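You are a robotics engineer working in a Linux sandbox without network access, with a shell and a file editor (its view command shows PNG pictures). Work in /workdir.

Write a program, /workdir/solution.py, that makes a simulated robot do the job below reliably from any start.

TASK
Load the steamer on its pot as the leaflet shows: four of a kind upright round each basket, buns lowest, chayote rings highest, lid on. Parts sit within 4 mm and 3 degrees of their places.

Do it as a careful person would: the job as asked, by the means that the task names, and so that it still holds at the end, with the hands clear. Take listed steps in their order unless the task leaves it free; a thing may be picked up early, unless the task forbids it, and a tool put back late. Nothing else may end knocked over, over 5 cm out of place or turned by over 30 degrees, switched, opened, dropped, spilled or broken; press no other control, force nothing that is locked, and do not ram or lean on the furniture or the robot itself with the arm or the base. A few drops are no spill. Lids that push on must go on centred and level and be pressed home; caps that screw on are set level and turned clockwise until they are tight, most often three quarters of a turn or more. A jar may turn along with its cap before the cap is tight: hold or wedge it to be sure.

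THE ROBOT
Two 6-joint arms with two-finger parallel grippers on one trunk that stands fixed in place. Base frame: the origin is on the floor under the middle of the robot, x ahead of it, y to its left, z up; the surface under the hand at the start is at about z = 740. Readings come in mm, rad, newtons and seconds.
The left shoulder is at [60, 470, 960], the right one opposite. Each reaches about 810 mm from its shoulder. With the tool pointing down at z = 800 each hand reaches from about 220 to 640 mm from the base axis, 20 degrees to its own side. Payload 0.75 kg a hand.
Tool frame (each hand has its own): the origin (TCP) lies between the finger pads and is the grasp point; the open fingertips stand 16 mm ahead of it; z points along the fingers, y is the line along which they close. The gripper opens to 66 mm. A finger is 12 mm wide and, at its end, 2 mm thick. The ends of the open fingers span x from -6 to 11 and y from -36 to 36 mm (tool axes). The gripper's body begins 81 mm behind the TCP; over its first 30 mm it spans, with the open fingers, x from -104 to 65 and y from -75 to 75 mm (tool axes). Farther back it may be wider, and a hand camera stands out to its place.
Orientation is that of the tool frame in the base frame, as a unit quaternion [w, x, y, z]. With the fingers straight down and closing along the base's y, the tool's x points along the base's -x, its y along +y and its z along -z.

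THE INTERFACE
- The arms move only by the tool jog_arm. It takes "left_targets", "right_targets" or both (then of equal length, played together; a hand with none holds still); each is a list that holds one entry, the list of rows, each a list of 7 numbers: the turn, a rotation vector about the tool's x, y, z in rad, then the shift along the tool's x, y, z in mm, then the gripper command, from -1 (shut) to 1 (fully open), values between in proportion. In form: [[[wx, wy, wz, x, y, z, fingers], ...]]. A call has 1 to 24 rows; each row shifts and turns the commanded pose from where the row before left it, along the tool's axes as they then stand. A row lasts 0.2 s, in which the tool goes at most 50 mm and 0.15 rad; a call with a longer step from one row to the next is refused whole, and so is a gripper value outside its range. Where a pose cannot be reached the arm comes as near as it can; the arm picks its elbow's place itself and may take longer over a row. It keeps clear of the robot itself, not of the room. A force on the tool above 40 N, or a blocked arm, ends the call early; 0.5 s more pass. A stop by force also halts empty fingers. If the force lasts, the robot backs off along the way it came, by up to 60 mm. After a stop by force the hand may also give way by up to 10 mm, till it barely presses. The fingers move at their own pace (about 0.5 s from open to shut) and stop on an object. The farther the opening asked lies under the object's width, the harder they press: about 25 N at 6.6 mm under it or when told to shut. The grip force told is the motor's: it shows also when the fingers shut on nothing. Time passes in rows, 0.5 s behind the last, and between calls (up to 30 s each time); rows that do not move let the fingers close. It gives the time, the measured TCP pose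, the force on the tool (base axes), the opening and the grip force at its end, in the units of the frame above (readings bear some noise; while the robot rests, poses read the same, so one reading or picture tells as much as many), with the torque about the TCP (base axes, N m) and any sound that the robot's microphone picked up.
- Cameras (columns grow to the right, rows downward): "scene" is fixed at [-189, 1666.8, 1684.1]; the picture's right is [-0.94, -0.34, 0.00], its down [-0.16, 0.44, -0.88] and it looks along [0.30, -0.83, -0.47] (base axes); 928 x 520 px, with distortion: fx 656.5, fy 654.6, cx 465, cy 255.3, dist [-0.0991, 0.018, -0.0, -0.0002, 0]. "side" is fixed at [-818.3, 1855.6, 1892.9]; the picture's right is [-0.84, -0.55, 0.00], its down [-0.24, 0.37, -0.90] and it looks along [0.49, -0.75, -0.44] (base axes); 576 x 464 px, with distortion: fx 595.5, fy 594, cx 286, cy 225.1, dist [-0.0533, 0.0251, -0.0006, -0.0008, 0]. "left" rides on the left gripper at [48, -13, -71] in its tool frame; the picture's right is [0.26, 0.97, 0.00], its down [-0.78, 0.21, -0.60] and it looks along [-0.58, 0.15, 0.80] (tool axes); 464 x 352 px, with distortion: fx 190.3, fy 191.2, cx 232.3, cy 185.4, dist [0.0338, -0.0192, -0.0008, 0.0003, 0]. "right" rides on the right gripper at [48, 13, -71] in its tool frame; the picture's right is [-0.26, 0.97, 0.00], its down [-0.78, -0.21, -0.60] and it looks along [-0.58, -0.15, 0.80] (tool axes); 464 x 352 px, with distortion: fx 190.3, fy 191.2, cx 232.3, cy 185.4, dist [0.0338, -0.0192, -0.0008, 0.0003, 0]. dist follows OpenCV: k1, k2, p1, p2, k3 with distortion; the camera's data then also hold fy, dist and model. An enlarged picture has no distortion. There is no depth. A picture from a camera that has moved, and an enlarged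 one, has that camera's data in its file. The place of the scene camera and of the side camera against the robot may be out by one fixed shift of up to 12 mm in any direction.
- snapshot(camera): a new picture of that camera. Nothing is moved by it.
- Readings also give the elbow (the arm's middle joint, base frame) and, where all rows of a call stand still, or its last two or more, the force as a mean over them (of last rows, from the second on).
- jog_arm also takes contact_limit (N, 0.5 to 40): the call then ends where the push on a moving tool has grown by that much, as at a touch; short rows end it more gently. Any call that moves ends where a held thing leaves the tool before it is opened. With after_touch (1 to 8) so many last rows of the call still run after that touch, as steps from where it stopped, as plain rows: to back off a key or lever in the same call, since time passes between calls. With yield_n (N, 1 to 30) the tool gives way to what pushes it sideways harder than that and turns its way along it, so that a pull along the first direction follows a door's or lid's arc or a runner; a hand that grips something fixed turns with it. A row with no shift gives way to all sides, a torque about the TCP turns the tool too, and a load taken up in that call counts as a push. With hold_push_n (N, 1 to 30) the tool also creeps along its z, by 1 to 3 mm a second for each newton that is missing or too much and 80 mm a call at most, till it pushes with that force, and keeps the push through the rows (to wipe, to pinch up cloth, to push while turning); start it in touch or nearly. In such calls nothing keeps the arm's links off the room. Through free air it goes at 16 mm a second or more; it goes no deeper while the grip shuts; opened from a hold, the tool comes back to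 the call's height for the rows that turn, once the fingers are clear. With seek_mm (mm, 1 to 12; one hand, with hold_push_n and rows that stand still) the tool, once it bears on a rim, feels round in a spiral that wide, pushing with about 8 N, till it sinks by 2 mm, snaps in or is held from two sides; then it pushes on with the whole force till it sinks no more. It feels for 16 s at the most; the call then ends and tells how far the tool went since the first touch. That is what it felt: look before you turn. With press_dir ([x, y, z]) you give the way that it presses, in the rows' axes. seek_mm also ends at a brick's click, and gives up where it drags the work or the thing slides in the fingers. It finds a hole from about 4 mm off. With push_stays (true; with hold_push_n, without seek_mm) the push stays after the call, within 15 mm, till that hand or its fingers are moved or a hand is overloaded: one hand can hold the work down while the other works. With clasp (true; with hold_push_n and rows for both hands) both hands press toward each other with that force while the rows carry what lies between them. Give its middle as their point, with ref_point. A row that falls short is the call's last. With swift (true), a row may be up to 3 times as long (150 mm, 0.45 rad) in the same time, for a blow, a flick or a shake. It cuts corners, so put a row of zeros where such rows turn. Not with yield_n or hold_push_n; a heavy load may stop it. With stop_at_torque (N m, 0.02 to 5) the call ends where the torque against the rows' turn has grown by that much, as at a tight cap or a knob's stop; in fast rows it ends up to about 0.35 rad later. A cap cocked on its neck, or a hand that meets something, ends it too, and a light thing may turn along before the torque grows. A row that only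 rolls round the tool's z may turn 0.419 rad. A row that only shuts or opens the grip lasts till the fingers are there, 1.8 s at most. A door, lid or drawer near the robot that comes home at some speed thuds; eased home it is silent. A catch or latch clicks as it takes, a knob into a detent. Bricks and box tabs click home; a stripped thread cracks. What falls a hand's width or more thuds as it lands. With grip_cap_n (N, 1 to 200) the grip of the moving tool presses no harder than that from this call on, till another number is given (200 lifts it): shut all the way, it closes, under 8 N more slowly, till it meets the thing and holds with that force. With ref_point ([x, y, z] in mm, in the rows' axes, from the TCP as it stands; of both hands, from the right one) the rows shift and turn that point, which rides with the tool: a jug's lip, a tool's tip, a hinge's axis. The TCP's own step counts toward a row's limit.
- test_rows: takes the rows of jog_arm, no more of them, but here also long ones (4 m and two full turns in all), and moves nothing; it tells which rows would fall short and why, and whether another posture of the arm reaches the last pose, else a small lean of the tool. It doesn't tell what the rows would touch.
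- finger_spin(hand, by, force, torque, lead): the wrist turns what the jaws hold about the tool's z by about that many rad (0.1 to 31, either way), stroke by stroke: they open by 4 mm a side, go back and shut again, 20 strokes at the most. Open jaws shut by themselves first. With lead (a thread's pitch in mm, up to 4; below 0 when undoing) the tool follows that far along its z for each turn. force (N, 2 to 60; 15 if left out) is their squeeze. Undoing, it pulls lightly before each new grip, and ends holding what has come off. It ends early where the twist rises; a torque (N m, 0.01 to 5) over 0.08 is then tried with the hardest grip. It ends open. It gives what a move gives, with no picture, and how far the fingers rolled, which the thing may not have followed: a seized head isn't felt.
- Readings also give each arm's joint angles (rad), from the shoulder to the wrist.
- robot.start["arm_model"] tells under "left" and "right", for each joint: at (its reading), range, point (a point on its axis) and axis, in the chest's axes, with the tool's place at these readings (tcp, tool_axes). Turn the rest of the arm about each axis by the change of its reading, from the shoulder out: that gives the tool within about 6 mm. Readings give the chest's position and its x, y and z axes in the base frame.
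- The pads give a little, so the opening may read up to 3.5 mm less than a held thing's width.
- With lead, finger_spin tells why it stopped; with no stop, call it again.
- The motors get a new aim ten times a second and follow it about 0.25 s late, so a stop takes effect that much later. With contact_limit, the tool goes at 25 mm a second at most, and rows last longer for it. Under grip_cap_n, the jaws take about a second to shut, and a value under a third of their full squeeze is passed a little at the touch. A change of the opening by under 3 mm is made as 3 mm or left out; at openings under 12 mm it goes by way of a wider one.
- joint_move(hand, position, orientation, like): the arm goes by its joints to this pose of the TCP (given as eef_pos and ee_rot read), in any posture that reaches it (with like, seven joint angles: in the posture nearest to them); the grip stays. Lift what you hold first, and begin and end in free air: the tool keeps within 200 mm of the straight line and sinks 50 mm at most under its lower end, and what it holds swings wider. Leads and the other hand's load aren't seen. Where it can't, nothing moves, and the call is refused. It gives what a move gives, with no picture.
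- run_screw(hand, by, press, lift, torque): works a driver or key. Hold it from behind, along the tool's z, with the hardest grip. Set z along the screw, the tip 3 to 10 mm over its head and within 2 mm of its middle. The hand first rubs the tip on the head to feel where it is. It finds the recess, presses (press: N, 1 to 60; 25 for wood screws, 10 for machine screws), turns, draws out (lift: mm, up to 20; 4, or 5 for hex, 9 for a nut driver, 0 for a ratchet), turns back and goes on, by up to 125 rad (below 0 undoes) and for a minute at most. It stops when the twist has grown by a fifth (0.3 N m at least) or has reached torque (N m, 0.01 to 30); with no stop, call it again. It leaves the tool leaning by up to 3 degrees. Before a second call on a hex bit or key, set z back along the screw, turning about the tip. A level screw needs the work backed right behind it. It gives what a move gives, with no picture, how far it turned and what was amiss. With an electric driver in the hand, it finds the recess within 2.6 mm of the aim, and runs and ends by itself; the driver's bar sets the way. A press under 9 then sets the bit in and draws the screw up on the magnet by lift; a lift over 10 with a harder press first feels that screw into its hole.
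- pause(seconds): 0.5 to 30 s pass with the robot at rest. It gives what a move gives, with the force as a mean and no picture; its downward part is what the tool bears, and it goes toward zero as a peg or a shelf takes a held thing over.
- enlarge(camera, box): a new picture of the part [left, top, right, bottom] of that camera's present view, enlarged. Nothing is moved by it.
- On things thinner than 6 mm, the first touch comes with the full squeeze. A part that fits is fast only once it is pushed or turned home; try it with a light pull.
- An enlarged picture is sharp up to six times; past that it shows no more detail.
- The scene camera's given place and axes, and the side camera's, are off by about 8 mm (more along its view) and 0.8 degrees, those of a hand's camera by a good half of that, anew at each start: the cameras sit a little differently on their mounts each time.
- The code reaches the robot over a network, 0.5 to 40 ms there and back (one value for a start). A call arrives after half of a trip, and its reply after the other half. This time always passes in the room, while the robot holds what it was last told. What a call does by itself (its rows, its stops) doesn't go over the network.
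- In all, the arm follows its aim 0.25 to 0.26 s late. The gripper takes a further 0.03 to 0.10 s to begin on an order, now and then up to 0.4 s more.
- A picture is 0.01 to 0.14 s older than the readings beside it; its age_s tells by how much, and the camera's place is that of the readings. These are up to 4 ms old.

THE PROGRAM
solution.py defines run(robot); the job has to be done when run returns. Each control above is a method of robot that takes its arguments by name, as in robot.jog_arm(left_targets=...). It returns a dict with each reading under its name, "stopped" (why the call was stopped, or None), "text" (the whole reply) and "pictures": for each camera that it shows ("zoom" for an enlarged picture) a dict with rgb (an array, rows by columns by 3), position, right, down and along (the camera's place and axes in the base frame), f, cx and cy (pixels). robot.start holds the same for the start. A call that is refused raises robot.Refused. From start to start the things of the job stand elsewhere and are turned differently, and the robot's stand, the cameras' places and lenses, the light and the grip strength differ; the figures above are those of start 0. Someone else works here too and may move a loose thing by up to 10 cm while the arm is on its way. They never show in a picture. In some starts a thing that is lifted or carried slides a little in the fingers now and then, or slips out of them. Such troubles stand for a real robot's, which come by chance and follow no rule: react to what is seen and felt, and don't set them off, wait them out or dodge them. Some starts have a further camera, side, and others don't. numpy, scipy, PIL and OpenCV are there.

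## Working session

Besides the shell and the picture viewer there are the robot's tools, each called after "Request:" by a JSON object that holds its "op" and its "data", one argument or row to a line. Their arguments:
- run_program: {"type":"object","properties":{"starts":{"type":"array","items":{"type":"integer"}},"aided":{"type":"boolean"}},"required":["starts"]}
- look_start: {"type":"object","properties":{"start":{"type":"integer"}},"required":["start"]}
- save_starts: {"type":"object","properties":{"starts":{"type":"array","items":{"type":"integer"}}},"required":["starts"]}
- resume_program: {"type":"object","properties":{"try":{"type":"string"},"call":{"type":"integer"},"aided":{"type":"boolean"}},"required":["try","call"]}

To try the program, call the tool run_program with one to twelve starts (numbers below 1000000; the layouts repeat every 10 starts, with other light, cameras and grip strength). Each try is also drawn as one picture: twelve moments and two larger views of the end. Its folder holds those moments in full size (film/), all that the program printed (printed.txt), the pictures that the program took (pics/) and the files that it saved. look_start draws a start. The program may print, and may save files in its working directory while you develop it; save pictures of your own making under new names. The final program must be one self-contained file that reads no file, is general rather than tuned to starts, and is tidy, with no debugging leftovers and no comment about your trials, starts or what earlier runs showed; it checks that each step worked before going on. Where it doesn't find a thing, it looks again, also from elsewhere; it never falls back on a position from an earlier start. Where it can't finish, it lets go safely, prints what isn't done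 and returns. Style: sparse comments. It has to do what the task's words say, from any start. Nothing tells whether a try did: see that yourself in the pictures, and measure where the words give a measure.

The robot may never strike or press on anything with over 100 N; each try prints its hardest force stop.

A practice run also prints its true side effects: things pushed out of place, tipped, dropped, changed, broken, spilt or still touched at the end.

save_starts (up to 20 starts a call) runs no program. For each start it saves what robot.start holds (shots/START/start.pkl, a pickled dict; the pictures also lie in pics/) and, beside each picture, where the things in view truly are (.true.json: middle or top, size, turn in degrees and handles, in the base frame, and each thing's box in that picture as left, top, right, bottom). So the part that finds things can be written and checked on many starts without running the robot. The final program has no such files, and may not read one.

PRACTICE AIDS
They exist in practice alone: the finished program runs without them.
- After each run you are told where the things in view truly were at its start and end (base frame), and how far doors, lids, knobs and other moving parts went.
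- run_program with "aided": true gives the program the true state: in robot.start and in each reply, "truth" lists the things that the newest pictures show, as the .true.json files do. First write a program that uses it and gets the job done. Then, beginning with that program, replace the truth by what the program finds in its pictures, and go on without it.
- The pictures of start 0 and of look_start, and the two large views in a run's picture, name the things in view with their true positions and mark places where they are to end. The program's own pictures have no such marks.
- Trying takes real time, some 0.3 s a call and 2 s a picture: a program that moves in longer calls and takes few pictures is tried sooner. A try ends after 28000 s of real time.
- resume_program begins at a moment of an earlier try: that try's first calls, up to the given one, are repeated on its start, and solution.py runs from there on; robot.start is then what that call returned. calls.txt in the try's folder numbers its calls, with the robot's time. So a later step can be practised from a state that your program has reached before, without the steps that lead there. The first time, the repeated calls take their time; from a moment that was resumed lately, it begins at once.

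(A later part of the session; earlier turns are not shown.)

```bash
cd /workdir && cat src/b_view.py src/c_a_ware.py
```

```text
# ---------------------------------------------------------------- pictures

def sample(image, pixels):
    shape = pixels.shape[:-1]
    u = np.nan_to_num(pixels).clip(-9e3, 9e3).astype(np.float32).reshape(shape[0], -1, 2)
    values = cv2.remap(image, u[..., 0], u[..., 1], cv2.INTER_LINEAR, borderMode=cv2.BORDER_CONSTANT)
    return values.reshape(shape + image.shape[2:])


def blur(image, sigma):
    return cv2.GaussianBlur(image.astype(np.float32), (0, 0), sigma)


def blur_within(image, mask, sigma):
    return blur(image * mask, sigma) / (blur(mask, sigma) + 1e-6)


def disc(inner, outer, step):
    radius = np.hypot(*np.mgrid[-outer:outer + step / 2:step, -outer:outer + step / 2:step])
    kernel = (radius >= inner) & (radius <= outer)
    return kernel.astype(np.float32) / kernel.sum()


def square(half, step):
    return np.stack(np.meshgrid(*[np.arange(-half, half + step / 2, step)] * 2, indexing='ij'), -1)


def circle(centre, radius, count=120, axis=UP):
    across = unit(np.cross([0.0, 1.0, 0.0], axis))
    angle = np.linspace(0, 2 * np.pi, count, endpoint=False)[:, None]
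    return centre + radius * (np.cos(angle) * across + np.sin(angle) * np.cross(axis, across))


class View:
    """An undistorted picture of a hand camera, placed by the arm's model."""

    def __init__(self, model, picture, width):
        self.model, self.width = model, width
        self.q = model.joints_of_picture(picture)
        self.focal = np.array([picture['f'], picture.get('fy', picture['f'])])
        self.middle = np.array([picture['cx'], picture['cy']])
        self.zoom = picture['f'] / model.lens[0]
        K = np.array([[self.focal[0], 0, self.middle[0]], [0, self.focal[1], self.middle[1]], [0, 0, 1]])
        self.size = picture['rgb'].shape[1::-1]
        maps = cv2.initUndistortRectifyMap(K, np.array(picture.get('dist', np.zeros(5))), None, K, self.size, cv2.CV_32FC1)
        self.rgb = cv2.remap(picture['rgb'], *maps, cv2.INTER_CUBIC, borderMode=cv2.BORDER_REPLICATE) * model.white
        self.inside = (maps[0] > 1) & (maps[0] < self.size[0] - 2) & (maps[1] > 1) & (maps[1] < self.size[1] - 2)
        red, green, blue = cv2.split(np.log(blur(self.rgb, 0.7) + 4))
        self.redness, self.yellowness, self.light = red - green, green - blue, np.log(self.rgb.max(2) + 10)
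        self.place()

    def place(self, margin=2.0):
        self.at, self.axes = self.model.camera(self.q)
        self.tcp, self.tool = self.model.pose(self.q)
        self.free = self.inside.astype(np.float32)
        s = np.array([-margin, 20, 40, 55, 72])
        for side in (-1, 1):
            points = [np.c_[x, side * y, 16 - s] for x in (9.3 + 0.316 * s + margin, -0.3 - 0.42 * s - margin)
                      for y in (self.width / 2 - margin + 0 * s, self.width / 2 + 2 + margin + np.minimum(0.47 * s, 29))]
            self.hide(self.tcp + np.concatenate(points) @ self.tool.T)

    def hide(self, points):
        """Takes the hull of some points out of the usable part of the picture."""
        cv2.fillConvexPoly(self.free, cv2.convexHull(self.project(points).clip(-3e3, 3e3).round().astype(np.int32)), 0)

    def project(self, points):
        local = (points - self.at) @ self.axes
        return local[..., :2] / np.maximum(local[..., 2:], 1.0) * self.focal + self.middle

    def local_rays(self, pixels):
        flat = (np.asarray(pixels) - self.middle) / self.focal
        return np.concatenate([flat, np.ones_like(flat[..., :1])], -1)

    def rays(self, pixels):
        return self.local_rays(pixels) @ self.axes.T

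    def on_plane(self, pixels, z):
        rays = self.rays(pixels)
        return self.at + rays * ((z - self.at[2]) / np.minimum(rays[..., 2], -1e-3))[..., None]

    def sees(self, points):
        return sample(self.free, self.project(points)) > 0.99

    def steepness(self, point):
        return unit(self.at - point)[..., 2]

    def plan_view(self, centre, half, step):
        """The level square round a point: its points, their pixels and where they are in sight."""
        points = centre + square(half, step) @ np.eye(2, 3)
        pixels = self.project(points)
        return points, pixels, (sample(self.free, pixels) > 0.99) & (self.steepness(points) > 0.42)

    def bamboo(self):
        return (self.redness > 0) & (self.redness < 0.4) & (self.yellowness > 0.13 + 0.8 * self.redness)

    def wood(self):
        return (self.redness > 0.07) & (self.yellowness > 0.06) & ~self.bamboo()

    def balance_white(self):
        """Takes the camera's colour cast from the fingers, which are grey."""
        self.place(-1.5)
        colours = self.rgb[self.inside & (self.free == 0) & (self.light > 3.5) & (self.light < 4.8)] + 4
        self.model.white = np.median(colours[:, 1:2] / colours, 0).astype(np.float32)


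# ---------------------------------------------------------------- rims

@dataclass
class Sighting:
    """Rays from a camera to a circle, or to a point if the radius is zero."""
    view: View
    centre: np.ndarray
    axis: np.ndarray
    radius: float
    rays: np.ndarray
    weights: np.ndarray
    share: float


def rim_edges(view, centre, axis, band, reach):
    """Rays to the middle of a rim's top face, sought within reach pixels of where it should be."""
    points = [circle(centre, radius, axis=axis) for radius in band]
    outer, inner = (view.project(p) for p in points)
    along = np.roll(outer, -1, 0) - np.roll(outer, 1, 0)
    normals = unit(along[:, ::-1] * [1, -1] + 1e-9)
    normals *= np.sign(((outer - inner) * normals).sum(1))[:, None] * view.zoom
    seen = view.sees(points[0]) & view.sees(points[1])
    if seen.sum() < 12:
        return None
    outer, inner, normals, points = outer[seen], inner[seen], normals[seen], [p[seen] for p in points]
    steps = np.arange(-reach - 2, reach + 2.01, 0.25)
    slopes = [4 * gaussian_filter1d(sample(view.rgb, edge[:, None] + steps[:, None] * normals[:, None]), 2.5, axis=1, order=1)
              for edge in (outer, inner)]
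    strengths = [norm(slope) / 1.7 for slope in slopes]
    if band == BASKET_BAND:
        strengths[1] = np.maximum(slopes[1][..., :2].mean(2), 0)
    both = np.sqrt(strengths[0] * strengths[1]) * (np.abs(steps) <= reach)
    near = np.abs(np.arange(len(steps)) - both.argmax(1)[:, None]) <= 6
    rows, shifts, heights = np.arange(len(outer)), [], []
    for strength in strengths:
        k = np.where(near, strength, -1).argmax(1).clip(1, len(steps) - 2)
        a, b, c = strength[rows, k - 1], strength[rows, k], strength[rows, k + 1]
        shifts.append(steps[k] + 0.125 * np.clip((a - c) / (a - 2 * b + c - 1e-9), -4, 4))
        heights.append(b)
    middle = view.project((points[0] + points[1]) / 2) + np.mean(shifts, 0)[:, None] * normals
    per_mm = ((outer - inner) * normals).sum(1) / (band[0] - band[1]) / view.zoom ** 2
    contrast = np.sqrt(heights[0] * heights[1])
    good = (contrast > 2.5) & (np.min(heights, 0) > 0.8)
    return view.local_rays(middle[good]), (np.minimum(per_mm, 2.0) * np.minimum(contrast / 8, 1))[good], seen.sum()


def rim_misses(at, rays, centre, axis, radius):
    reach = (centre - at) @ axis / (rays @ axis)
    return norm(at + rays * reach[:, None] - centre) - radius


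def tilted(x):
    return np.array([x[0], x[1], np.sqrt(1 - min(x[0] ** 2 + x[1] ** 2, 0.9))])


def fit_rim(views, centre, band, loose=(10, 10, 10, 0.05, 0.05), reaches=(7, 4, 2, 1.5), axis=UP):
    """Middle and axis of a rim near a guess, with what each view shows of it."""
    guess = np.r_[centre, axis[:2]]
    x = guess.copy()
    for reach in reaches:
        found = [(view, rim_edges(view, x[:3], tilted(x[3:]), band, reach)) for view in views]
        found = [(view, *edges) for view, edges in found if edges and len(edges[0]) > 10]
        if not found:
            return None

        def misses(x):
            return [rim_misses(view.at, rays @ view.axes.T, x[:3], tilted(x[3:]), np.mean(band)) * weights
                    for view, rays, weights, _ in found]

        x = least_squares(lambda x: np.concatenate(misses(x) + [0.5 * (x - guess) / loose]), x, loss='cauchy',
                          f_scale=max(reach / 4, 0.5), x_scale=[1, 1, 1, 0.02, 0.02], max_nfev=15).x
    sightings = []
    for (view, rays, weights, tried), miss in zip(found, misses(x)):
        good = np.abs(miss) < 0.6
        sightings.append(Sighting(view, x[:3], tilted(x[3:]), np.mean(band), rays[good], weights[good], good.sum() / tried))
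    return x[:3], tilted(x[3:]), sightings


def peaks(score, floor, apart):
    score = score.copy()
    for _ in range(10):
        i, j = np.unravel_index(score.argmax(), score.shape)
        if score[i, j] < floor:
            return
        yield i, j
        score[max(i - apart, 0):i + apart, max(j - apart, 0):j + apart] = -np.inf


def find_rims(view, band, centre, half, unsure):
    """Rims of one kind in a level square; unsure is the camera's possible error of aim."""
    step = 2.0
    points, pixels, seen = view.plan_view(centre, half, step)
    radius = np.hypot(*np.mgrid[-50:51, -50:51]) * step

    def mean_under(image, kernel, least):
        cover = fftconvolve(seen.astype(np.float32), kernel / kernel.sum(), 'same')
        return fftconvolve(image * seen, kernel / kernel.sum(), 'same') / np.maximum(cover, least)

    sizes = np.arange(-1, 1.01, 0.25) * unsure * 100 if unsure > 0.01 else [0.0]
    if band == BASKET_BAND:
        green = np.log(sample(view.rgb[..., 1], pixels) + 20)
        ridge = np.clip(blur(green, 0.8) - blur(green, 3), -0.04, 0.08) / 0.08 * sample(blur(view.bamboo(), 1), pixels)
        scores = [mean_under(ridge, 1.0 * (np.abs(radius - 72 - size) < 2.2), 0.7) for size in sizes]
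    else:
        grey = sample(np.clip((0.28 - np.abs(view.redness + view.yellowness)) / 0.12, 0, 1), pixels)
        scores = [mean_under(grey, 1.0 * (np.abs(radius - 70 - size) < 6), 0.7)
                  - 1.5 * mean_under(grey, 1.0 * (np.abs(radius - 86 - size) < 6), 0.3) for size in sizes]
    found = []
    for i, j in peaks(np.max(scores, 0), 0.2, 25):
        scale = 1 + sizes[np.argmax([score[i, j] for score in scores])] / 74
        loose = np.array([10, 10, 5, 0.03, 0.03]) + unsure * np.array([100, 100, 200, 1, 1])
        fit = fit_rim([view], view.at + (points[i, j] - view.at) / scale, band, loose, (6, 4, 3, 2, 1.5))
        if fit and fit[2][0].share > 0.65 and len(fit[2][0].rays) > 45:
            sighting = fit[2][0]
            sighting.centre = view.on_plane(view.project(fit[0]), centre[2])
            if all(norm(sighting.centre - other.centre) > 100 for other in found):
                found.append(sighting)
    return found


# ---------------------------------------------------------------- pot, baskets and lid

@dataclass(eq=False)
class Thing:
    """Pot, basket and lid are placed by the middle of their top, food by the middle of its body."""
    kind: str
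    at: np.ndarray
    axes: np.ndarray

    @property
    def yaw(self):
        return bearing(self.axes[:, 0])

    @property
    def tilt(self):
        return tilt_of(self.axes[:, 2])

    def hull(self):
        """Points round the thing."""
        axis = self.axes[:, 2]
        if self.kind in FOODS:
            return np.concatenate([circle(self.at + z * axis, r, 8, axis) for r, z in FOODS[self.kind].profile[[0, 2, -2, -1]]])
        depth = {'pot': POT_RIM - TABLE, 'basket': BASKET_HEIGHT, 'lid': LID_PITCH + 8}[self.kind]
        return np.concatenate([circle(self.at - z * axis, 77, 16, axis) for z in (0, depth)])


def tipped(axis):
    """The shortest turn that takes the vertical to an axis."""
    return turn(unit(np.cross(UP, axis) + [1e-9, 0, 0]) * tilt_of(axis))


def slats(view, at, axis):
    """Axes whose x lies across the slats of a basket, and the slats' contrast."""
    step, size, axes = 1.5, 1024, tipped(axis)
    flat = square(60, step)
    points = at - BASKET_DEPTH * axis + flat @ axes[:, :2].T
    ways = points - view.at
    mouth = view.at + ways * ((at - view.at) @ axis / (ways @ axis))[..., None]
    seen = view.sees(points) & (norm(flat) < 60) & (norm(mouth - at) < 66)
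    if seen.sum() < 500:
        return axes, 0.0
    shade = np.log(sample(view.rgb[..., 1], view.project(points)) + 10)
    shade = (shade - blur_within(shade, seen, 5)) * blur(seen, 1.5) * seen
    waves = np.stack(np.meshgrid(*[np.fft.fftfreq(size, step)] * 2, indexing='ij'), -1)
    power = np.abs(np.fft.fft2(shade, (size, size))) ** 2 * (np.abs(norm(waves) * SLAT_PITCH - 1) < 0.15)
    peak = waves.reshape(-1, 2)[power.argmax()]
    weights = (power - 0.6 * power.max()).clip(0) * (norm(waves - peak) < 0.2 / SLAT_PITCH)
    return axes @ about(2, bearing(np.tensordot(weights, waves))), np.sqrt(power.max()) / seen.sum()


def handle_yaw(views, at):
    """Heading of the line through the pot's two handles, and how well they stand out."""
    bars = [(x, side * 22, 0, 1) for x in (84, 88, 92, 96) for side in (-1, 1)] + [(102.5, y, 1, 0) for y in (-12, -4, 4, 12)]
    bars = np.array(bars + [(-x, y, dx, dy) for x, y, dx, dy in bars])
    flat = bars[:, :2] + np.array([0, -7.5, 7.5])[:, None, None] * bars[:, 2:]
    angles = degrees(0, 179.75, 0.25)
    points = at - 17 * UP + np.einsum('aij,knj->akni', about(2, angles)[:, :, :2], flat)
    scores, counts = np.zeros(len(angles)), np.zeros(len(angles))
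    for view in views:
        ways = unit(view.at - points)
        seen = view.sees(points) & (norm(points + ways * (17 / ways[..., 2:]) - at) > 78)
        shade = sample(view.light, view.project(points))
        scores += (np.clip(shade[:, 1:].min(1) - shade[:, 0], -0.1, 1.0) * seen.all(1)).sum(1)
        counts += seen.all(1).sum(1)
    scores /= np.maximum(counts, counts.max() / 2 + 1)
    offsets = wrap(angles - angles[scores.argmax()], np.pi)
    weights = (scores - 0.7 * scores.max()).clip(0) * (np.abs(offsets) < 0.1) + 1e-12
    return angles[scores.argmax()] + np.average(offsets, weights=weights), scores.max()


def weave(view, at, axes):
    """The lid's pose up to whole squares of its weave, and the weave's contrast."""
    flat, middle = square(64, 1.5), at - 2 * axes[:, 2]
    points = middle + flat @ axes[:, :2].T
    seen = view.sees(points) & (norm(flat) < 64) & (norm(flat) > 12)
    if seen.sum() < 800:
        return at, axes, 0.0
    shade = np.log(sample(view.rgb[..., 2], view.project(points)) + 10)
    shade = (blur_within(shade, seen, 1.2) - blur_within(shade, seen, 2.5)).clip(-0.1, 0.1)[seen]
    rays = points[seen] - view.at
    radii = norm(flat[seen] - flat[seen].mean(0))

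    def frame(x):
        return view.at + (middle - view.at) * (1 + x[3]), axes @ turn([x[0], x[1], 0]) @ about(2, x[2])

    def waves(x, reach):
        origin, turned = frame(x)
        spots = (view.at - origin + rays * ((origin - view.at) @ turned[:, 2] / (rays @ turned[:, 2]))[:, None]) @ turned[:, :2]
        weights = np.exp(-(radii / reach) ** 2)
        return (weights * shade) @ np.exp(1j * np.pi * spots @ [[1, 1], [1, -1]] / WEAVE_PITCH) / weights.sum()

    def fading(x, reach):
        return -np.sqrt(np.abs(waves(x, reach)).prod())

    x = min(itertools.product([0], [0], degrees(-45, 42, 3), (-0.05, 0, 0.05)), key=lambda x: fading(x, 30))
    for reach in (30, 90):
        options = {'initial_simplex': x + 0.02 * np.eye(5, 4), 'xatol': 5e-4, 'fatol': 1e-4}
        x = minimize(fading, x, args=(reach,), method='Nelder-Mead', options=options).x
    origin, turned = frame(x)
    shift = np.angle(waves(x, 90) * [-1, 1]) @ [[1, 1], [1, -1]] * WEAVE_PITCH / (2 * np.pi)
    return origin + turned @ np.r_[shift, 2], turned, -fading(x, 90) / shade.std()


def lid_in(view, near):
    at, axes = near.at, near.axes
    for _ in range(2):
        at, axes, contrast = weave(view, at, axes)
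        cells = square(2, 1).reshape(-1, 2)
        middles = at + WEAVE_PITCH * cells @ axes[:, :2].T
        rings = [middles[:, None] + circle(np.zeros(3), radius, 60, axes[:, 2]) for radius in (73, 77)]
        seen = view.sees(rings[0]) & view.sees(rings[1])
        steps = norm(sample(view.rgb, view.project(rings[0])) - sample(view.rgb, view.project(rings[1])))
        edges = (np.minimum(steps, 70) * seen).sum(1) / (seen.sum(1) + 5)
        at, axes = middles[edges.argmax()], axes @ about(2, cells[edges.argmax()].sum() % 2 * np.pi / 2)
    if contrast > 0.25 and edges.max() > 15:
        return Thing('lid', at, axes @ about(2, np.pi * (axes[:, 0] @ near.axes[:, 0] < 0)))


def rim_in(view, near, loose, least):
    fit = fit_rim([view], near.at, POT_BAND if near.kind == 'pot' else BASKET_BAND, loose, axis=near.axes[:, 2])
    if fit and fit[2][0].share > 0.6 and len(fit[2][0].rays) > least:
        at, axis, _ = fit
        axes = tipped(axis) @ tipped(near.axes[:, 2]).T @ near.axes
        if near.kind == 'basket':
            across, contrast = slats(view, at, axis)
            if contrast > 0.03:
                axes = across @ about(2, np.pi * (across[:, 0] @ axes[:, 0] < 0))
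        return Thing(near.kind, at, axes)


def ware_in(view, near, loose=(10, 10, 10, 0.05, 0.05), least=35):
    """The pot, a basket or the lid, measured near where it is thought to be."""
    return lid_in(view, near) if near.kind == 'lid' else rim_in(view, near, loose, least)


def baskets_in(view, centre, half):
    found = []
    for sighting in find_rims(view, BASKET_BAND, centre, half, 0):
        axes, contrast = slats(view, sighting.centre, sighting.axis)
        if contrast > 0.035 and view.steepness(sighting.centre) > 0.55:
            found.append((Thing('basket', sighting.centre, axes), sighting))
    return found


def lids_in(view, centre, half):
    points, pixels, seen = view.plan_view(centre, half, 3.0)
    bamboo = sample(view.bamboo().astype(np.float32), pixels) * seen
    cover = [cv2.filter2D(bamboo, -1, disc(*radii, 3), borderType=cv2.BORDER_CONSTANT) for radii in ((0, 72), (81, 93))]
    guesses = [points[i, j] for i, j in peaks(cover[0] - 0.7 * cover[1], 0.45, 35) if view.steepness(points[i, j]) > 0.6]
    return [lid for lid in (lid_in(view, Thing('lid', at, np.eye(3))) for at in guesses) if lid]
```

```bash
cd /workdir && cat src/c_b_food.py src/d_calib.py
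```

```text
# ---------------------------------------------------------------- food

@dataclass
class Food:
    """Measures of one kind; profile holds (radius, height) pairs, heights counted from its middle."""
    profile: np.ndarray
    width: float
    grip: float
    dot: float = 0.0

    @property
    def foot(self):
        return -self.profile[0, 1]

    def extent(self, rise):
        """How far the body reaches along directions with this part along its axis."""
        return (np.sqrt(1 - rise.clip(-1, 1)[..., None] ** 2) * self.profile[:, 0] + rise[..., None] * self.profile[:, 1]).max(-1)


FOODS = {
    'bun': Food(np.array([[9, -15], [14.5, -12.5], [17, -9], [17.5, -4], [16.9, 1], [14.7, 6], [4.5, 15]]), 34.0, -4.0),
    'dumpling': Food(np.array([[11, -16], [14.2, -13], [15.8, 11], [4, 16]]), 30.0, 6.0, 15.3),
    'chayote': Food(np.array([[15.5, -13.3], [17.1, -11], [17.3, 9.5], [2.5, 13.5]]), 33.0, 4.0, 13.7),
}


def ramp(value, low, high):
    return np.clip((value - low) / (high - low), 0, 1)


def colour_maps(view, kind, pixels):
    """A map that is high on this kind of food, and one that is high on the filling."""
    red, yellow, rgb = sample(view.redness, pixels), sample(view.yellowness, pixels), sample(view.rgb, pixels)
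    if kind == 'bun':
        return 1.6 * np.log(rgb[..., 2] + 10) - ramp(np.abs(red) + yellow, 0.15, 0.45), 0 * red
    filling = ramp(red - yellow, 0.08, 0.18) * ramp(red, 0.08, 0.16)
    if kind == 'chayote':
        return ramp(-red, -0.04, 0.05) * ramp(yellow, 0.08, 0.2), filling
    return ramp(yellow - red, 0.2, 0.45) * ramp(red, -0.06, 0.0), filling


def spot_food(view, centre, half):
    """Rough places of the food in a level square."""
    points, pixels, seen = view.plan_view(centre, half, 2.0)
    whole = cv2.filter2D(seen.astype(np.float32), -1, disc(0, 20, 2)) > 0.97
    ring = np.round(circle(np.zeros(3), 16, 12)[:, :2]).astype(int)
    found = []
    for kind in FOODS:
        body, filling = colour_maps(view, kind, pixels)
        inside = cv2.filter2D(body, -1, disc(0, 12 if kind == 'bun' else 18, 2))
        around = np.sort([np.roll(np.where(seen, blur(body, 1.5), np.median(body[seen]) if seen.any() else 0), shift, (0, 1))
                          for shift in ring], 0)[-4]
        score = (inside - around) * whole
        if kind == 'bun':
            colour = cv2.filter2D(sample(np.abs(view.redness) + np.abs(view.yellowness), pixels), -1, disc(0, 10, 2))
            score *= 0.45 * (colour < 0.24)
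        else:
            score += 0.6 * np.minimum(cv2.filter2D(filling, -1, disc(0, 18, 2)), score.clip(0))
        found += [(score[i, j], Thing(kind, points[i, j], np.eye(3))) for i, j in peaks(score, 0.25, 13)]
    found.sort(key=lambda pair: -pair[0])
    return [thing for k, (_, thing) in enumerate(found) if all(norm(thing.at - other.at) > 24 for _, other in found[:k])]


@dataclass
class Outline:
    """What one view shows of a piece of food: rays to its edge, filling and dot, and the axis of its pleats."""
    view: View
    middle: np.ndarray
    rays: np.ndarray
    tried: int
    filling: np.ndarray = None
    dot: np.ndarray = None
    pleats: np.ndarray = None


def all_directions(count):
    k = np.arange(count)
    z = 1 - 2 * k / (count - 1)
    return heading(2.39996 * k) * np.sqrt(1 - z * z)[:, None] + z[:, None] * UP


def pleat_axis(shade, flat, usable):
    """The axis, in the picture's frame, of which the creases on a bun are meridians."""
    down, right = np.gradient(blur(shade, 1.3))
    (yy, xy), (_, xx) = np.gradient(down), np.gradient(right)
    bend = xx - yy + 2j * xy
    depth = (xx + yy + np.abs(bend)) / 2
    crease = (depth > 0.25) & (norm(flat) < 13.5) & usable
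    weights, across = np.minimum(depth, np.abs(bend)).clip(0, 1.5)[crease], heading(np.angle(bend[crease]) / 2)
    normals = np.c_[flat[crease], np.sqrt(15 ** 2 - norm(flat[crease]) ** 2)] / 15
    across = unit(across - (across * normals).sum(1, keepdims=True) * normals)
    axes = all_directions(800)
    rise = axes @ normals.T
    score = ((np.exp(-(axes @ across.T) ** 2 / (1.03 - rise ** 2) / 0.06) - 0.17) * weights * ramp(rise, -0.1, 0.5)).sum(1)
    return axes[score.argmax()] if score.max() > 100 else None


def outline(view, kind, near, reach):
    step, half = 0.4, 28.0 + reach
    frame, grain = tipped(unit(view.at - near)), (near - view.at) @ view.axes[:, 2] / view.focal[0]
    offsets = np.arange(-half, half + step / 2, step)
    flat = np.stack(np.meshgrid(offsets, offsets), -1)
    pixels = view.project(near + flat @ frame[:, :2].T)
    free, rgb = sample(view.free, pixels), sample(view.rgb, pixels)
    body, filling = colour_maps(view, kind, pixels)
    if kind != 'bun':
        body = np.maximum(body, cv2.dilate(filling, np.uint8(disc(0, step * round(1 + 5 * np.clip(grain, 0, 2)), step) > 0)))
        body = cv2.morphologyEx(body, cv2.MORPH_CLOSE, np.uint8(disc(0, 3.2, step) > 0))
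    inside = cv2.filter2D(np.where(free > 0.99, body, body.mean()), -1, disc(0, 17, step))
    slopes = np.dstack(np.gradient(blur(body, 1.5))[::-1]) * (blur(free, 2) > 0.98)[..., None]
    slopes /= norm(slopes)[..., None] + 0.03
    band = disc(14.5, 20, step)
    outward = unit(np.dstack(np.mgrid[:len(band), :len(band)][::-1]) - (len(band) - 1) / 2 + 1e-6)
    inside = 0.3 * inside - 3 * sum(cv2.filter2D(slopes[..., k].astype(np.float32), -1, band * outward[..., k]) for k in (0, 1))
    middle = flat.reshape(-1, 2)[np.where(norm(flat) <= reach, inside - 2e-4 * norm(flat) ** 2, -np.inf).argmax()]
    if kind != 'bun':
        body = np.maximum(body, ramp(rgb.min(-1), 195, 225))

    def ray(spot):
        return unit(near + spot @ frame[:, :2].T - view.at)

    radii, ways = np.arange(8.0, 27.0, step / 2), heading(degrees(0, 354, 6))[:, :2]
    spokes = middle + ways[:, None] * radii[:, None]
    falls = -gaussian_filter1d(sample(blur(body, 0.8), (spokes + half) / step), 2, axis=1, order=1) * 5
    best = (falls.clip(0, 0.5) * (1 + 0.04 * radii) + 0.2 * falls).argmax(1)
    rows, open_view = np.arange(len(best)), sample(free, (spokes + half) / step) > 0.99
    in_sight = open_view[:, radii < 19].all(1)
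    good = in_sight & open_view[rows, np.minimum(best + 4, len(radii) - 1)] & (falls[rows, best] > 0.15)
    bleed = (0.4 if kind == 'bun' else 0.8) * grain
    found = Outline(view, ray(middle), ray((spokes[rows, best] - bleed * ways)[good]), in_sight.sum())
    filling = filling * (norm(flat - middle) < 21) * (free > 0.99)
    area = filling.sum() * step ** 2
    if kind == 'bun':
        axis = pleat_axis(rgb[..., 2], flat - middle, free > 0.99)
        found.pleats = None if axis is None else frame @ axis
    elif area > 25:
        centre = np.tensordot(filling, flat) / filling.sum()
        found.filling = ray(centre)
        warmth = np.log((rgb[..., 0] + 10) / (rgb[..., 2] + 10))
        ring = np.sort([np.roll(blur(warmth, 1.5), shift, (0, 1)) for shift in circle(np.zeros(3), 11, 8)[:, :2].round().astype(int)], 0)
        score = (blur(warmth, 3) - ring[-2]) * (norm(flat - centre) < 7)
        if area > 130 and score.max() > 0.08:
            weights = (score - score.max() / 2).clip(0) * (norm(flat - flat.reshape(-1, 2)[score.argmax()]) < 4)
            found.dot = ray(np.tensordot(weights, flat) / weights.sum())
    return found


def fit_food(outlines, near, firm, sure):
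    """The pose that best explains the outlines, and the share of their edge that it fits.

    The rows of firm weigh the shift from the piece near, and sure the turn away from its axis.
    """
    kind, axis = near.kind, near.axes[:, 2]
    food, fans, eyes, spots = FOODS[kind], [], [], []
    for seen in outlines:
        outward = unit(seen.rays * (seen.rays @ seen.middle)[:, None] - seen.middle)
        swing = degrees(-48, 48, 8)[:, None]
        fans.append(outward[:, None] * np.cos(swing) + np.cross(seen.rays, outward)[:, None] * np.sin(swing))
        eyes.append(np.tile(seen.view.at, (len(seen.rays), 1)))
        for ray, height, weight in ((seen.filling, food.dot - 4.5, 0.7), (seen.dot, food.dot, 3.0)):
            if ray is not None:
                spots += [(normal, normal @ seen.view.at, height, weight) for normal in tipped(ray)[:, :2].T]
    fans = np.concatenate(fans)
    if len(fans) < 12:
        return None, 0.0
    levels = (fans * np.concatenate(eyes)[:, None]).sum(-1)
    fixed = [(row / norm(row), row @ near.at / norm(row), 0, norm(row)) for row in firm]
    normals, offsets, heights, weights = (np.array(column) for column in zip(*spots, *fixed))
    soft = np.arange(len(weights)) < len(spots)
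    axes, centre = np.vstack([axis, all_directions(160)]), near.at
    for spread in (0.15, 0.05, 0.017, 0.0):
        reaches = levels - food.extent(np.einsum('ai,rki->ark', axes, fans))
        goals = offsets - heights * (axes @ normals.T)
        centres = np.tile(centre, (len(axes), 1))
        for scale in (4, 2, 1, 1):
            gaps = reaches - np.einsum('ai,rki->ark', centres, fans)
            rows = np.concatenate([fans[np.arange(len(fans)), gaps.argmax(-1)], np.tile(normals, (len(axes), 1, 1))], 1)
            misses = np.c_[gaps.max(-1), goals - centres @ normals.T]
            scales = np.r_[np.full(len(fans), scale), np.where(soft, 3 * scale / weights, 1e3)]
            trust = np.r_[np.ones(len(fans)), weights ** 2] / (1 + (misses / scales) ** 2)
            weighted = np.swapaxes(rows * trust[..., None], 1, 2)
            centres = centres + np.linalg.solve(weighted @ rows, weighted @ misses[..., None])[..., 0]
        costs = (np.r_[np.ones(len(fans)), weights ** 2] * scales ** 2 * np.log1p((misses / scales) ** 2)).sum(1)
        costs += np.minimum(sure * (1 - axes @ axis), sure / 10)
        for seen in outlines:
            facing = -axes @ seen.middle
            if seen.pleats is not None:
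                costs += 200 * np.minimum(1 - axes @ seen.pleats, 0.3)
            elif seen.filling is not None:
                costs += 40 * ramp(-facing, 0.2, 0.5)
            else:
                costs += (15 if kind == 'bun' else 40) * ramp(facing, 0.1, 0.5)
        best = costs.argmin()
        centre, top = centres[best], axes[best]
        axes = unit(top + spread * np.stack(grid(*[np.arange(-2, 3)] * 2), -1) @ tipped(top)[:, :2].T)
    share = (np.abs(misses[best, :len(fans)]) < 1.6).sum() / sum(seen.tried for seen in outlines)
    return Thing(kind, centre, tipped(top)), share


def food_in(views, near, reach, firm=np.diag([0.02, 0.02, 0.8]), sure=30, least=0.62):
    """A piece of food, measured within reach of where it is thought to be."""
    piece, share = fit_food([outline(view, near.kind, near.at, reach) for view in views], near, firm, sure)
    return piece if share > least else None


# ---------------------------------------------------------------- calibration

@dataclass(eq=False)
class Mark:
    """A thing that stands still and is seen in several views."""
    kind: str
    at: np.ndarray
    loose: tuple
    sightings: list = field(default_factory=list)


def enter_sighting(marks, kind, sighting, loose, gate):
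    known = [mark for mark in marks if mark.kind == kind and norm(mark.at - sighting.centre) < gate]
    if not known:
        marks.append(Mark(kind, sighting.centre, loose))
    min(known or marks[-1:], key=lambda mark: norm(mark.at - sighting.centre)).sightings.append(sighting)


def finger_edges(views):
    """Finds the fingertips' outline, which alone stays sharp in the mean of several views."""
    view = views[0]
    corners = (FINGER_OUTLINE + [0, view.width / 2, 0]) * np.array([[[1, -1, 1]], [[1, 1, 1]]])
    sides = np.repeat(np.diff(corners, axis=1), 4, 1)
    points = np.repeat(corners[:, :3], 4, 1) + np.tile([0.2, 0.4, 0.6, 0.8], 3)[:, None] * sides
    ways = unit(sides) * np.array([-1, 1])[:, None, None]
    pixels, further = (view.project(view.tcp + p @ view.tool.T) for p in (points, points + ways))
    slopes = np.dstack(np.gradient(blur(np.mean([v.rgb.mean(2) for v in views], 0), 0.7))[::-1])
    shifts, steps = np.stack(grid(*[np.arange(-12, 12.1, 0.5)] * 2), -1), np.arange(-3, 3.01, 0.1)
    found = []
    for edge, normals in zip(pixels, unit(further - pixels)[..., ::-1] * [-1, 1]):
        rises = (sample(slopes, edge + shifts[:, None]) * normals).sum(-1)
        edge = edge + shifts[np.sqrt(rises.clip(0)).sum(1).argmax()]
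        rises = (sample(slopes, edge[:, None] + steps[:, None] * normals[:, None]) * normals[:, None]).sum(-1)
        rises = (rises - rises.max(1, keepdims=True) / 2).clip(0) + 1e-9
        found.append(edge + ((rises * steps).sum(1) / rises.sum(1))[:, None] * normals)
    return points, ways, unit(view.local_rays(np.array(found)))


def adjust(model, marks, fingers=None):
    """Fits the arm's errors and the marks' places to all sightings; gives the errors' covariance."""
    marks = [mark for mark in marks if mark.sightings]
    pairs = [(i, sighting) for i, mark in enumerate(marks) for sighting in mark.sightings]
    q = np.array([sighting.view.q for _, sighting in pairs])
    torques = gravity_torques(q)
    thinned = [slice(None, None, max(len(sighting.rays) // 30, 1)) for _, sighting in pairs]
    rays = np.concatenate([s.rays[part] for (_, s), part in zip(pairs, thinned)])
    weights = np.concatenate([s.weights[part] for (_, s), part in zip(pairs, thinned)])
    which = np.concatenate([np.full(len(s.rays[part]), k) for k, ((_, s), part) in enumerate(zip(pairs, thinned))])
    owner = np.array([i for i, _ in pairs])[which]
    radius = np.array([s.radius for _, s in pairs])[which]
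    rim, count = radius > 0, len(model.SPREAD)
    places, loose = np.array([mark.at for mark in marks]), np.array([mark.loose for mark in marks], float)

    def misses(x):
        model.set(x[:count])
        at, axes = model.camera(q, torques)
        ways, offsets = apply(axes[which], rays), (places + x[count:].reshape(-1, 3) * loose)[owner] - at[which]
        flat = ways[rim] * (offsets[rim, 2] / ways[rim, 2])[:, None] - offsets[rim]
        parts = [(norm(flat) - radius[rim]) * weights[rim] / 0.5,
                 (np.cross(unit(ways[~rim]), offsets[~rim]) * weights[~rim, None]).ravel()]
        if fingers:
            planes = unit(np.cross(fingers[0] - model.camera_at, fingers[1]))
            parts.append((fingers[2] @ model.camera_axes.T * planes).sum(-1).ravel() * 500)
        return np.concatenate(parts)

    x = np.r_[model.errors, np.zeros(places.size)]
    for scale in (30.0, 8.0, 3.0, 1.5, 1.5):
        miss = misses(x)
        slopes = np.stack([(misses(x + step) - miss) / 1e-3 for step in 1e-3 * np.eye(len(x))], 1)
        trust = 1 / (1 + (miss / scale) ** 2)
        normal = slopes.T @ (slopes * trust[:, None]) + np.eye(len(x))
        x = x - np.linalg.solve(normal, slopes.T @ (trust * miss) + x)
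    miss = misses(x)
    for mark, place, move in zip(marks, places, x[count:].reshape(-1, 3) * loose):
        mark.at = place + move
    return np.linalg.inv(normal)[:count, :count]


def uncertainty(model, covariance, q):
    """Standard errors of the camera's aim and of the TCP's height in a posture."""
    errors, slopes = model.errors, []
    p, R = model.pose(q)
    for step in 1e-3 * np.eye(len(errors)):
        model.set(errors + step)
        moved, turned = model.pose(q)
        slopes.append(np.r_[turn_vector(turned @ R.T)[:2], (moved - p)[2]] / 1e-3)
    model.set(errors)
    variances = np.diag(np.array(slopes).T @ covariance @ np.array(slopes))
    return np.sqrt(variances[:2].sum()), np.sqrt(variances[2])
```

```bash
cd /workdir && cat src/e_arm.py
```

```text
# ---------------------------------------------------------------- room and paths

@dataclass
class Post:
    """An upright cylinder with its top at top[2]; hollow down to floor if it has a bore."""
    top: np.ndarray
    radius: float
    bore: float = 0.0
    floor: float = 0.0


def clearance(points, posts, ground=TABLE):
    """Least distance to the posts and the ground, over the last axis of points but one."""
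    x, y, z = points[..., 0], points[..., 1], points[..., 2]
    least = (z - ground).min(-1)
    for post in posts:
        r, above = np.hypot(x - post.top[0], y - post.top[1]), z - post.top[2]
        side = np.maximum(r - post.radius, post.bore - r) if post.bore else r - post.radius
        gap = np.where((side > 0) & (above > 0), np.hypot(side, above), np.maximum(side, above))
        if post.bore:
            gap = np.minimum(gap, np.where(r < post.radius, z - post.floor, np.inf))
        least = np.minimum(least, gap.min(-1))
    return least


def carried(p, R, points):
    return p[..., None, :] + points @ np.swapaxes(R, -1, -2)


def to_stance(shoulder, p, R):
    """A pose as the wrist's reach, bearing and height and the hand's yaw, lean and roll."""
    wrist = p - HAND * R[:, 2] - shoulder
    yaw, lean = bearing(-R[:, 0]), np.arcsin(-R[2, 0])
    rest = tool_axes(yaw, lean).T @ R
    return np.array([norm(wrist[:2]), bearing(wrist), wrist[2], wrap(yaw - bearing(wrist)), lean,
                     np.arctan2(rest[2, 1], rest[1, 1])])


def from_stance(shoulder, s):
    R = tool_axes(s[..., 1] + s[..., 3], s[..., 4]) @ about(0, s[..., 5])
    return shoulder + s[..., :1] * heading(s[..., 1]) + s[..., 2:3] * UP + HAND * R[..., 2], R


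def polyline(corners, count):
    corners = np.array(corners)
    steps = np.linspace(0, len(corners) - 1, count * (len(corners) - 1) + 1)
    return np.stack([np.interp(steps, np.arange(len(corners)), column) for column in corners.T], -1)


# ---------------------------------------------------------------- arms

@dataclass
class Grip:
    """The hand's pose in the axes of the thing it holds; several poses along a first axis."""
    p: np.ndarray
    R: np.ndarray

    def __getitem__(self, which):
        return Grip(self.p[which], self.R[which])

    @property
    def point(self):
        """The thing's place in tool axes."""
        return -self.p @ self.R

    def hand(self, at, axes):
        return at + apply(axes, self.p), axes @ self.R


class Arm:
    """Moves one hand to true poses, making up for sag and friction in its joints."""

    def __init__(self, robot, side):
        self.robot, self.side = robot, side
        self.model = ArmModel(side, robot.start)
        self.shoulder = SHOULDER[side]
        self.fingers = 1.0
        self.held = self.grip = self.origin = None
        self.load = np.zeros((0, 3))
        self.note(robot.start)
        self.aim = None
        self.view_of(robot.start['pictures'][side]).balance_white()

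    def note(self, reply):
        signs = np.array([-1, 1, 1, -1, 1, -1]) if self.side == 'left' else 1
        q = np.array(reply[self.side + '_joint angles'])[[0, 1, 3, 4, 5, 6]] * signs
        p = chain(q)[0]
        slopes = (chain(q + 1e-4 * np.eye(6))[0] - p).T / 1e-4
        miss = reply[self.side + '_eef_pos'] - self.shoulder - p
        self.q = q + slopes.T @ np.linalg.solve(slopes @ slopes.T + 200 ** 2 * np.eye(3), miss)
        self.width = reply[self.side + '_gripper_width']
        self.reply = reply

    def pose(self):
        return self.model.pose(self.q)

    def hold(self, thing):
        """Notes where a thing sits in the hand."""
        p, R = self.pose()
        self.held, self.grip = thing, Grip((p - thing.at) @ thing.axes, thing.axes.T @ R)
        self.load = (thing.hull() - p) @ R

    def let_go(self):
        self.held, self.load = None, np.zeros((0, 3))

    def holding(self):
        """The held thing, brought up to date with the hand's pose."""
        p, R = self.pose()
        self.held.at, self.held.axes = p + R @ self.grip.point, R @ self.grip.R.T
        return self.held

    def reaches(self, p, R, margin=0.0):
        return joint_margin(self.model.joints(p, R)) > margin

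    def lags(self, q):
        """How far the aim has to lead the joints to move them down and to move them up."""
        t = gravity_torques(q)
        sag = (np.array([0, 1, 0, 0, 0, 0]) + np.array([0, 2.8, 3.2, 11, 8, 0]) * t) / 1000
        band = (np.array([5, 3.2, 7.5, 2, 2, 5]) + np.array([0, 1.3, 0, 0, 0, 0]) * np.abs(t)) / 1000
        return -sag - band, -sag + band

    def reset_aim(self):
        """Gives the arm a known aim where it stands; jogs only ever add to the last one."""
        self.aim = self.q + np.mean(self.lags(self.q), 0)
        self.aim[2] = max(self.aim[2], ELBOW_STRAIGHT + 0.15)
        p, R = chain(self.aim)[:2]
        x, y, z, w = Rotation.from_matrix(R).as_quat().tolist()
        self.note(self.robot.joint_move(hand=self.side, position=(p + self.shoulder).tolist(), orientation=[w, x, y, z]))

    def jog(self, aims, **options):
        rows, last = [], self.aim
        for aim in aims:
            parts = 1
            while True:
                p, R = chain(np.linspace(last, aim, parts + 1))[:2]
                back = np.swapaxes(R[:-1], 1, 2)
                turns, shifts = turn_vector(back @ R[1:]), apply(back, np.diff(p, axis=0))
                if norm(turns).max() < 0.147 and norm(shifts).max() < 49:
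                    break
                parts += 1
            rows += np.c_[turns, shifts, np.full(parts, self.fingers)].tolist()
            last = aim
        for i in range(0, len(rows), 24):
            self.note(self.robot.jog_arm(**{self.side + '_targets': [rows[i:i + 24]]}, **options))
            if self.reply['stopped']:
                self.aim = None
                raise Trouble(f'the {self.side} arm was stopped: {self.reply["stopped"]}')
        self.aim = last

    def follow(self, path):
        """Takes the joints through path, a row for each of its points."""
        if self.aim is None:
            self.reset_aim()
        low, high = self.lags(np.vstack([self.q, path]))
        play = np.clip((self.aim - self.q - low[0]) / (high[0] - low[0]), 0, 1)
        aims = []
        for i, step in enumerate(np.diff(np.vstack([self.q, path]), axis=0), 1):
            play = np.clip(play + step / 0.005, 0, 1)
            aims.append(path[i - 1] + low[i] + play * (high[i] - low[i]))
        self.jog(aims + aims[-1:])

    def glide(self, p, R, speed):
        """Follows close-set poses with a gentle start and stop; speed is a share of the fastest."""
        q = self.model.joints(p, R)
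        q[0] = self.q
        if q[1:, 2].min() < ELBOW_STRAIGHT + 0.1 or np.abs(np.diff(q, axis=0)).max() > 0.6:
            raise Trouble(f'the {self.side} arm cannot follow its path')
        turns = norm(turn_vector(np.swapaxes(R[:-1], 1, 2) @ R[1:]))
        costs = np.max([norm(np.diff(p, axis=0)) / 42, turns / 0.125, np.abs(np.diff(q, axis=0)).max(1) / 0.16], 0)
        clock = np.r_[0, np.cumsum(costs / speed + 1e-9)]
        pieces = int(np.ceil(clock[-1] / 19))
        count = int(np.ceil(clock[-1] / pieces)) + 2
        steps = np.minimum(np.minimum(np.arange(1, count + 1), np.arange(count, 0, -1)) / 3, 1)
        for piece in range(pieces):
            times = (piece + np.cumsum(steps) / steps.sum()) * clock[-1] / pieces
            self.follow(np.stack([np.interp(times, clock, joint) for joint in q.T], -1))

    def line(self, p, R, speed=0.3):
        p0, R0 = self.pose()
        share = np.linspace(0, 1, 21)[:, None]
        self.glide(p0 + share * (p - p0), R0 @ turn(share * turn_vector(R0.T @ R)), speed)

    def settle(self, goal, point, across=1.2, below=1.5, above=1.5, tries=8):
        """Nudges elbow and wrist, which stick least, until a point of the hand is at the goal."""
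        last, stuck = np.full(3, np.inf), 0
        for attempt in range(tries + 1):
            p, R = self.model.pose(self.q + np.vstack([np.zeros(6), 1e-4 * np.eye(6)]))
            places = p + R @ point
            miss, slack = goal - places[0], 1 + 0.06 * attempt
            last, stuck = miss, (stuck + 1) * (miss[2] < -above and abs(miss[2] - last[2]) < 0.25)
            if norm(miss[:2]) < across * slack and -above * slack < miss[2] < below * slack or attempt == tries or stuck > 2:
                return miss
            slopes = (places[1:] - places[0]).T / 1e-4
            step = np.zeros(6)
            if -0.7 * above < miss[2] < 0.7 * below:
                step[3:5] = np.linalg.lstsq(slopes[:2, 3:5], 0.7 * miss[:2], rcond=0.05)[0]
            else:
                step[2:5] = np.linalg.lstsq(slopes[:, 2:5], 0.7 * miss, rcond=0.05)[0]
            low, high = self.lags(self.q)
            lead = self.aim - self.q
            step += 0.5 * np.where(step > 0, np.maximum(high - lead, 0), np.minimum(low - lead, 0)) * (np.abs(step) > 1e-3)
            step[:2] = (np.clip(lead, 0.75 * low + 0.25 * high, 0.25 * low + 0.75 * high) - lead)[:2]
            self.jog([self.aim + step / 2, self.aim + step])

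    def rise(self, height, speed=0.45):
        """Goes straight up, or as far as the arm reaches."""
        p, R = self.pose()
        heights = np.linspace(0, height, 11)
        heights = heights[np.cumprod(self.model.joints(p + heights[:, None] * UP, R)[:, 2] > ELBOW_STRAIGHT + 0.17) > 0]
        if len(heights) > 1:
            self.line(p + heights[-1] * UP, R, speed)

    def lower(self, p, R, point, across=1.2, below=1.5, above=1.5):
        """Comes down to a pose, easing a point of the hand the last bit; gives that point's miss."""
        self.line(p + 6 * UP, R)
        return self.settle(p + R @ point, point, across, below, above)

    def body(self, p, R, width=None):
        """Points on the hand, its load and the forearm."""
        fingers, housing = gripper_points(self.width if width is None else width)
        _, _, elbow, wrist = chain(self.model.joints(p, R))
        forearm = self.shoulder - 35 * UP + np.stack([wrist + share * (elbow - wrist) for share in (0.2, 0.4, 0.6)], -2)
        return np.concatenate([carried(p, R, np.concatenate([fingers[::2], housing, self.load])), forearm], -2)

    def gap_to(self, points, p, R):
        """Least distance of this hand, in a pose, from some points."""
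        return norm(self.body(p, R)[..., ::5, None, :] - points[::5]).min((-1, -2))

    def travel(self, p, R, posts, speed=1.0):
        """Goes to a pose, over or round the posts."""
        ends = [to_stance(self.shoulder, *pose) for pose in (self.pose(), (p, R))]

        def raised(stance, rise, back):
            height = min(stance[2] + rise, 340)
            reach = min(max(stance[0] - back, 250), np.sqrt(585 ** 2 - height ** 2))
            return np.r_[reach, stance[1], height, stance[3:]]

        top = max(ends[0][2], ends[1][2])
        routes = [ends] + [[ends[0], *(raised(end, top + rise - end[2], back) for end in ends), ends[1]]
                           for rise, back in sorted(itertools.product((0, 40, 80, 130, 190, 260), (0, 70, 160)), key=sum)]
        routes += [[ends[0], raised(ends[0], 0, back), *(raised(end, top + rise - end[2], back) for end in ends),
                    raised(ends[1], 0, back), ends[1]] for rise in (0, 80, 190) for back in (70, 160)]
        best = (-np.inf, None)
        for route in routes:
            path = from_stance(self.shoulder, polyline(route, 20))
            margins = joint_margin(self.model.joints(*path))
            if margins.min() < min(margins[0], margins[-1], 0) - 0.08:
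                continue
            gaps = clearance(self.body(*path), posts)
            gone = np.r_[0, np.cumsum(norm(np.diff(path[0], axis=0)))]
            wanted = np.minimum(25, np.minimum(gaps[0] + 0.1 * gone, gaps[-1] + 0.1 * (gone[-1] - gone)) - 2)
            best = max(best, ((gaps - wanted).min(), path), key=lambda found: found[0])
            if best[0] >= 0:
                break
        if best[0] < -8:
            raise Trouble(f'the {self.side} arm finds no free way')
        self.glide(*best[1], speed)

    def preset_fingers(self, width):
        """Sets the opening that the fingers take up during the next move."""
        self.fingers = float(np.clip(width / 33 - 1, -1, 1))

    def set_fingers(self, width, force=None):
        if self.aim is None:
            self.reset_aim()
        self.preset_fingers(width)
        self.jog([self.aim], **({'grip_cap_n': force} if force else {}))

    def view_of(self, picture):
        return View(self.model, picture, self.width)

    def look(self):
        return self.view_of(self.robot.snapshot(camera=self.side)['pictures'][self.side])

    def look_closely(self, points):
        """An enlarged picture of the part of the view that holds the points."""
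        at, axes = self.model.camera(self.q)
        local = (points - at) @ axes
        pixels = local[:, :2] / np.maximum(local[:, 2:], 1.0) * self.model.lens[0] + self.model.lens[1:]
        size = np.array(self.robot.start['pictures'][self.side]['rgb'].shape[1::-1])
        low, high = pixels.min(0).clip(0, size), pixels.max(0).clip(0, size)
        half = size / 2 * np.clip(((high - low) / size).max(), 0.22, 1)
        middle = np.clip((low + high) / 2, half, size - half)
        reply = self.robot.enlarge(camera=self.side, box=[int(edge) for edge in np.r_[middle - half, middle + half]])
        return self.view_of(reply['pictures']['zoom'])

    def viewpoints(self, target, distances, leans, posts):
        """Free poses that show the target above the fingers, with the camera's place in each."""
        spin, lean, distance = grid(degrees(-180, 165, 15), leans, distances)
        R = tool_axes(bearing(target - self.shoulder) + spin, lean)
        eye = target - distance[:, None] * (R @ LINE_OF_SIGHT)
        p = eye - R @ self.model.camera_at
        good = self.reaches(p, R, 0.05) & (p[:, 0] > 215) & (self.model.joints(p, R)[:, 4] < 1.85)
        p, R, eye = p[good], R[good], eye[good]
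        free = clearance(self.body(p, R), posts) > 30
        return p[free], R[free], eye[free]

    def effort(self, p, R):
        return norm((self.model.joints(p, R) - self.q) * [2, 2, 1.5, 1, 1, 0.6])
```

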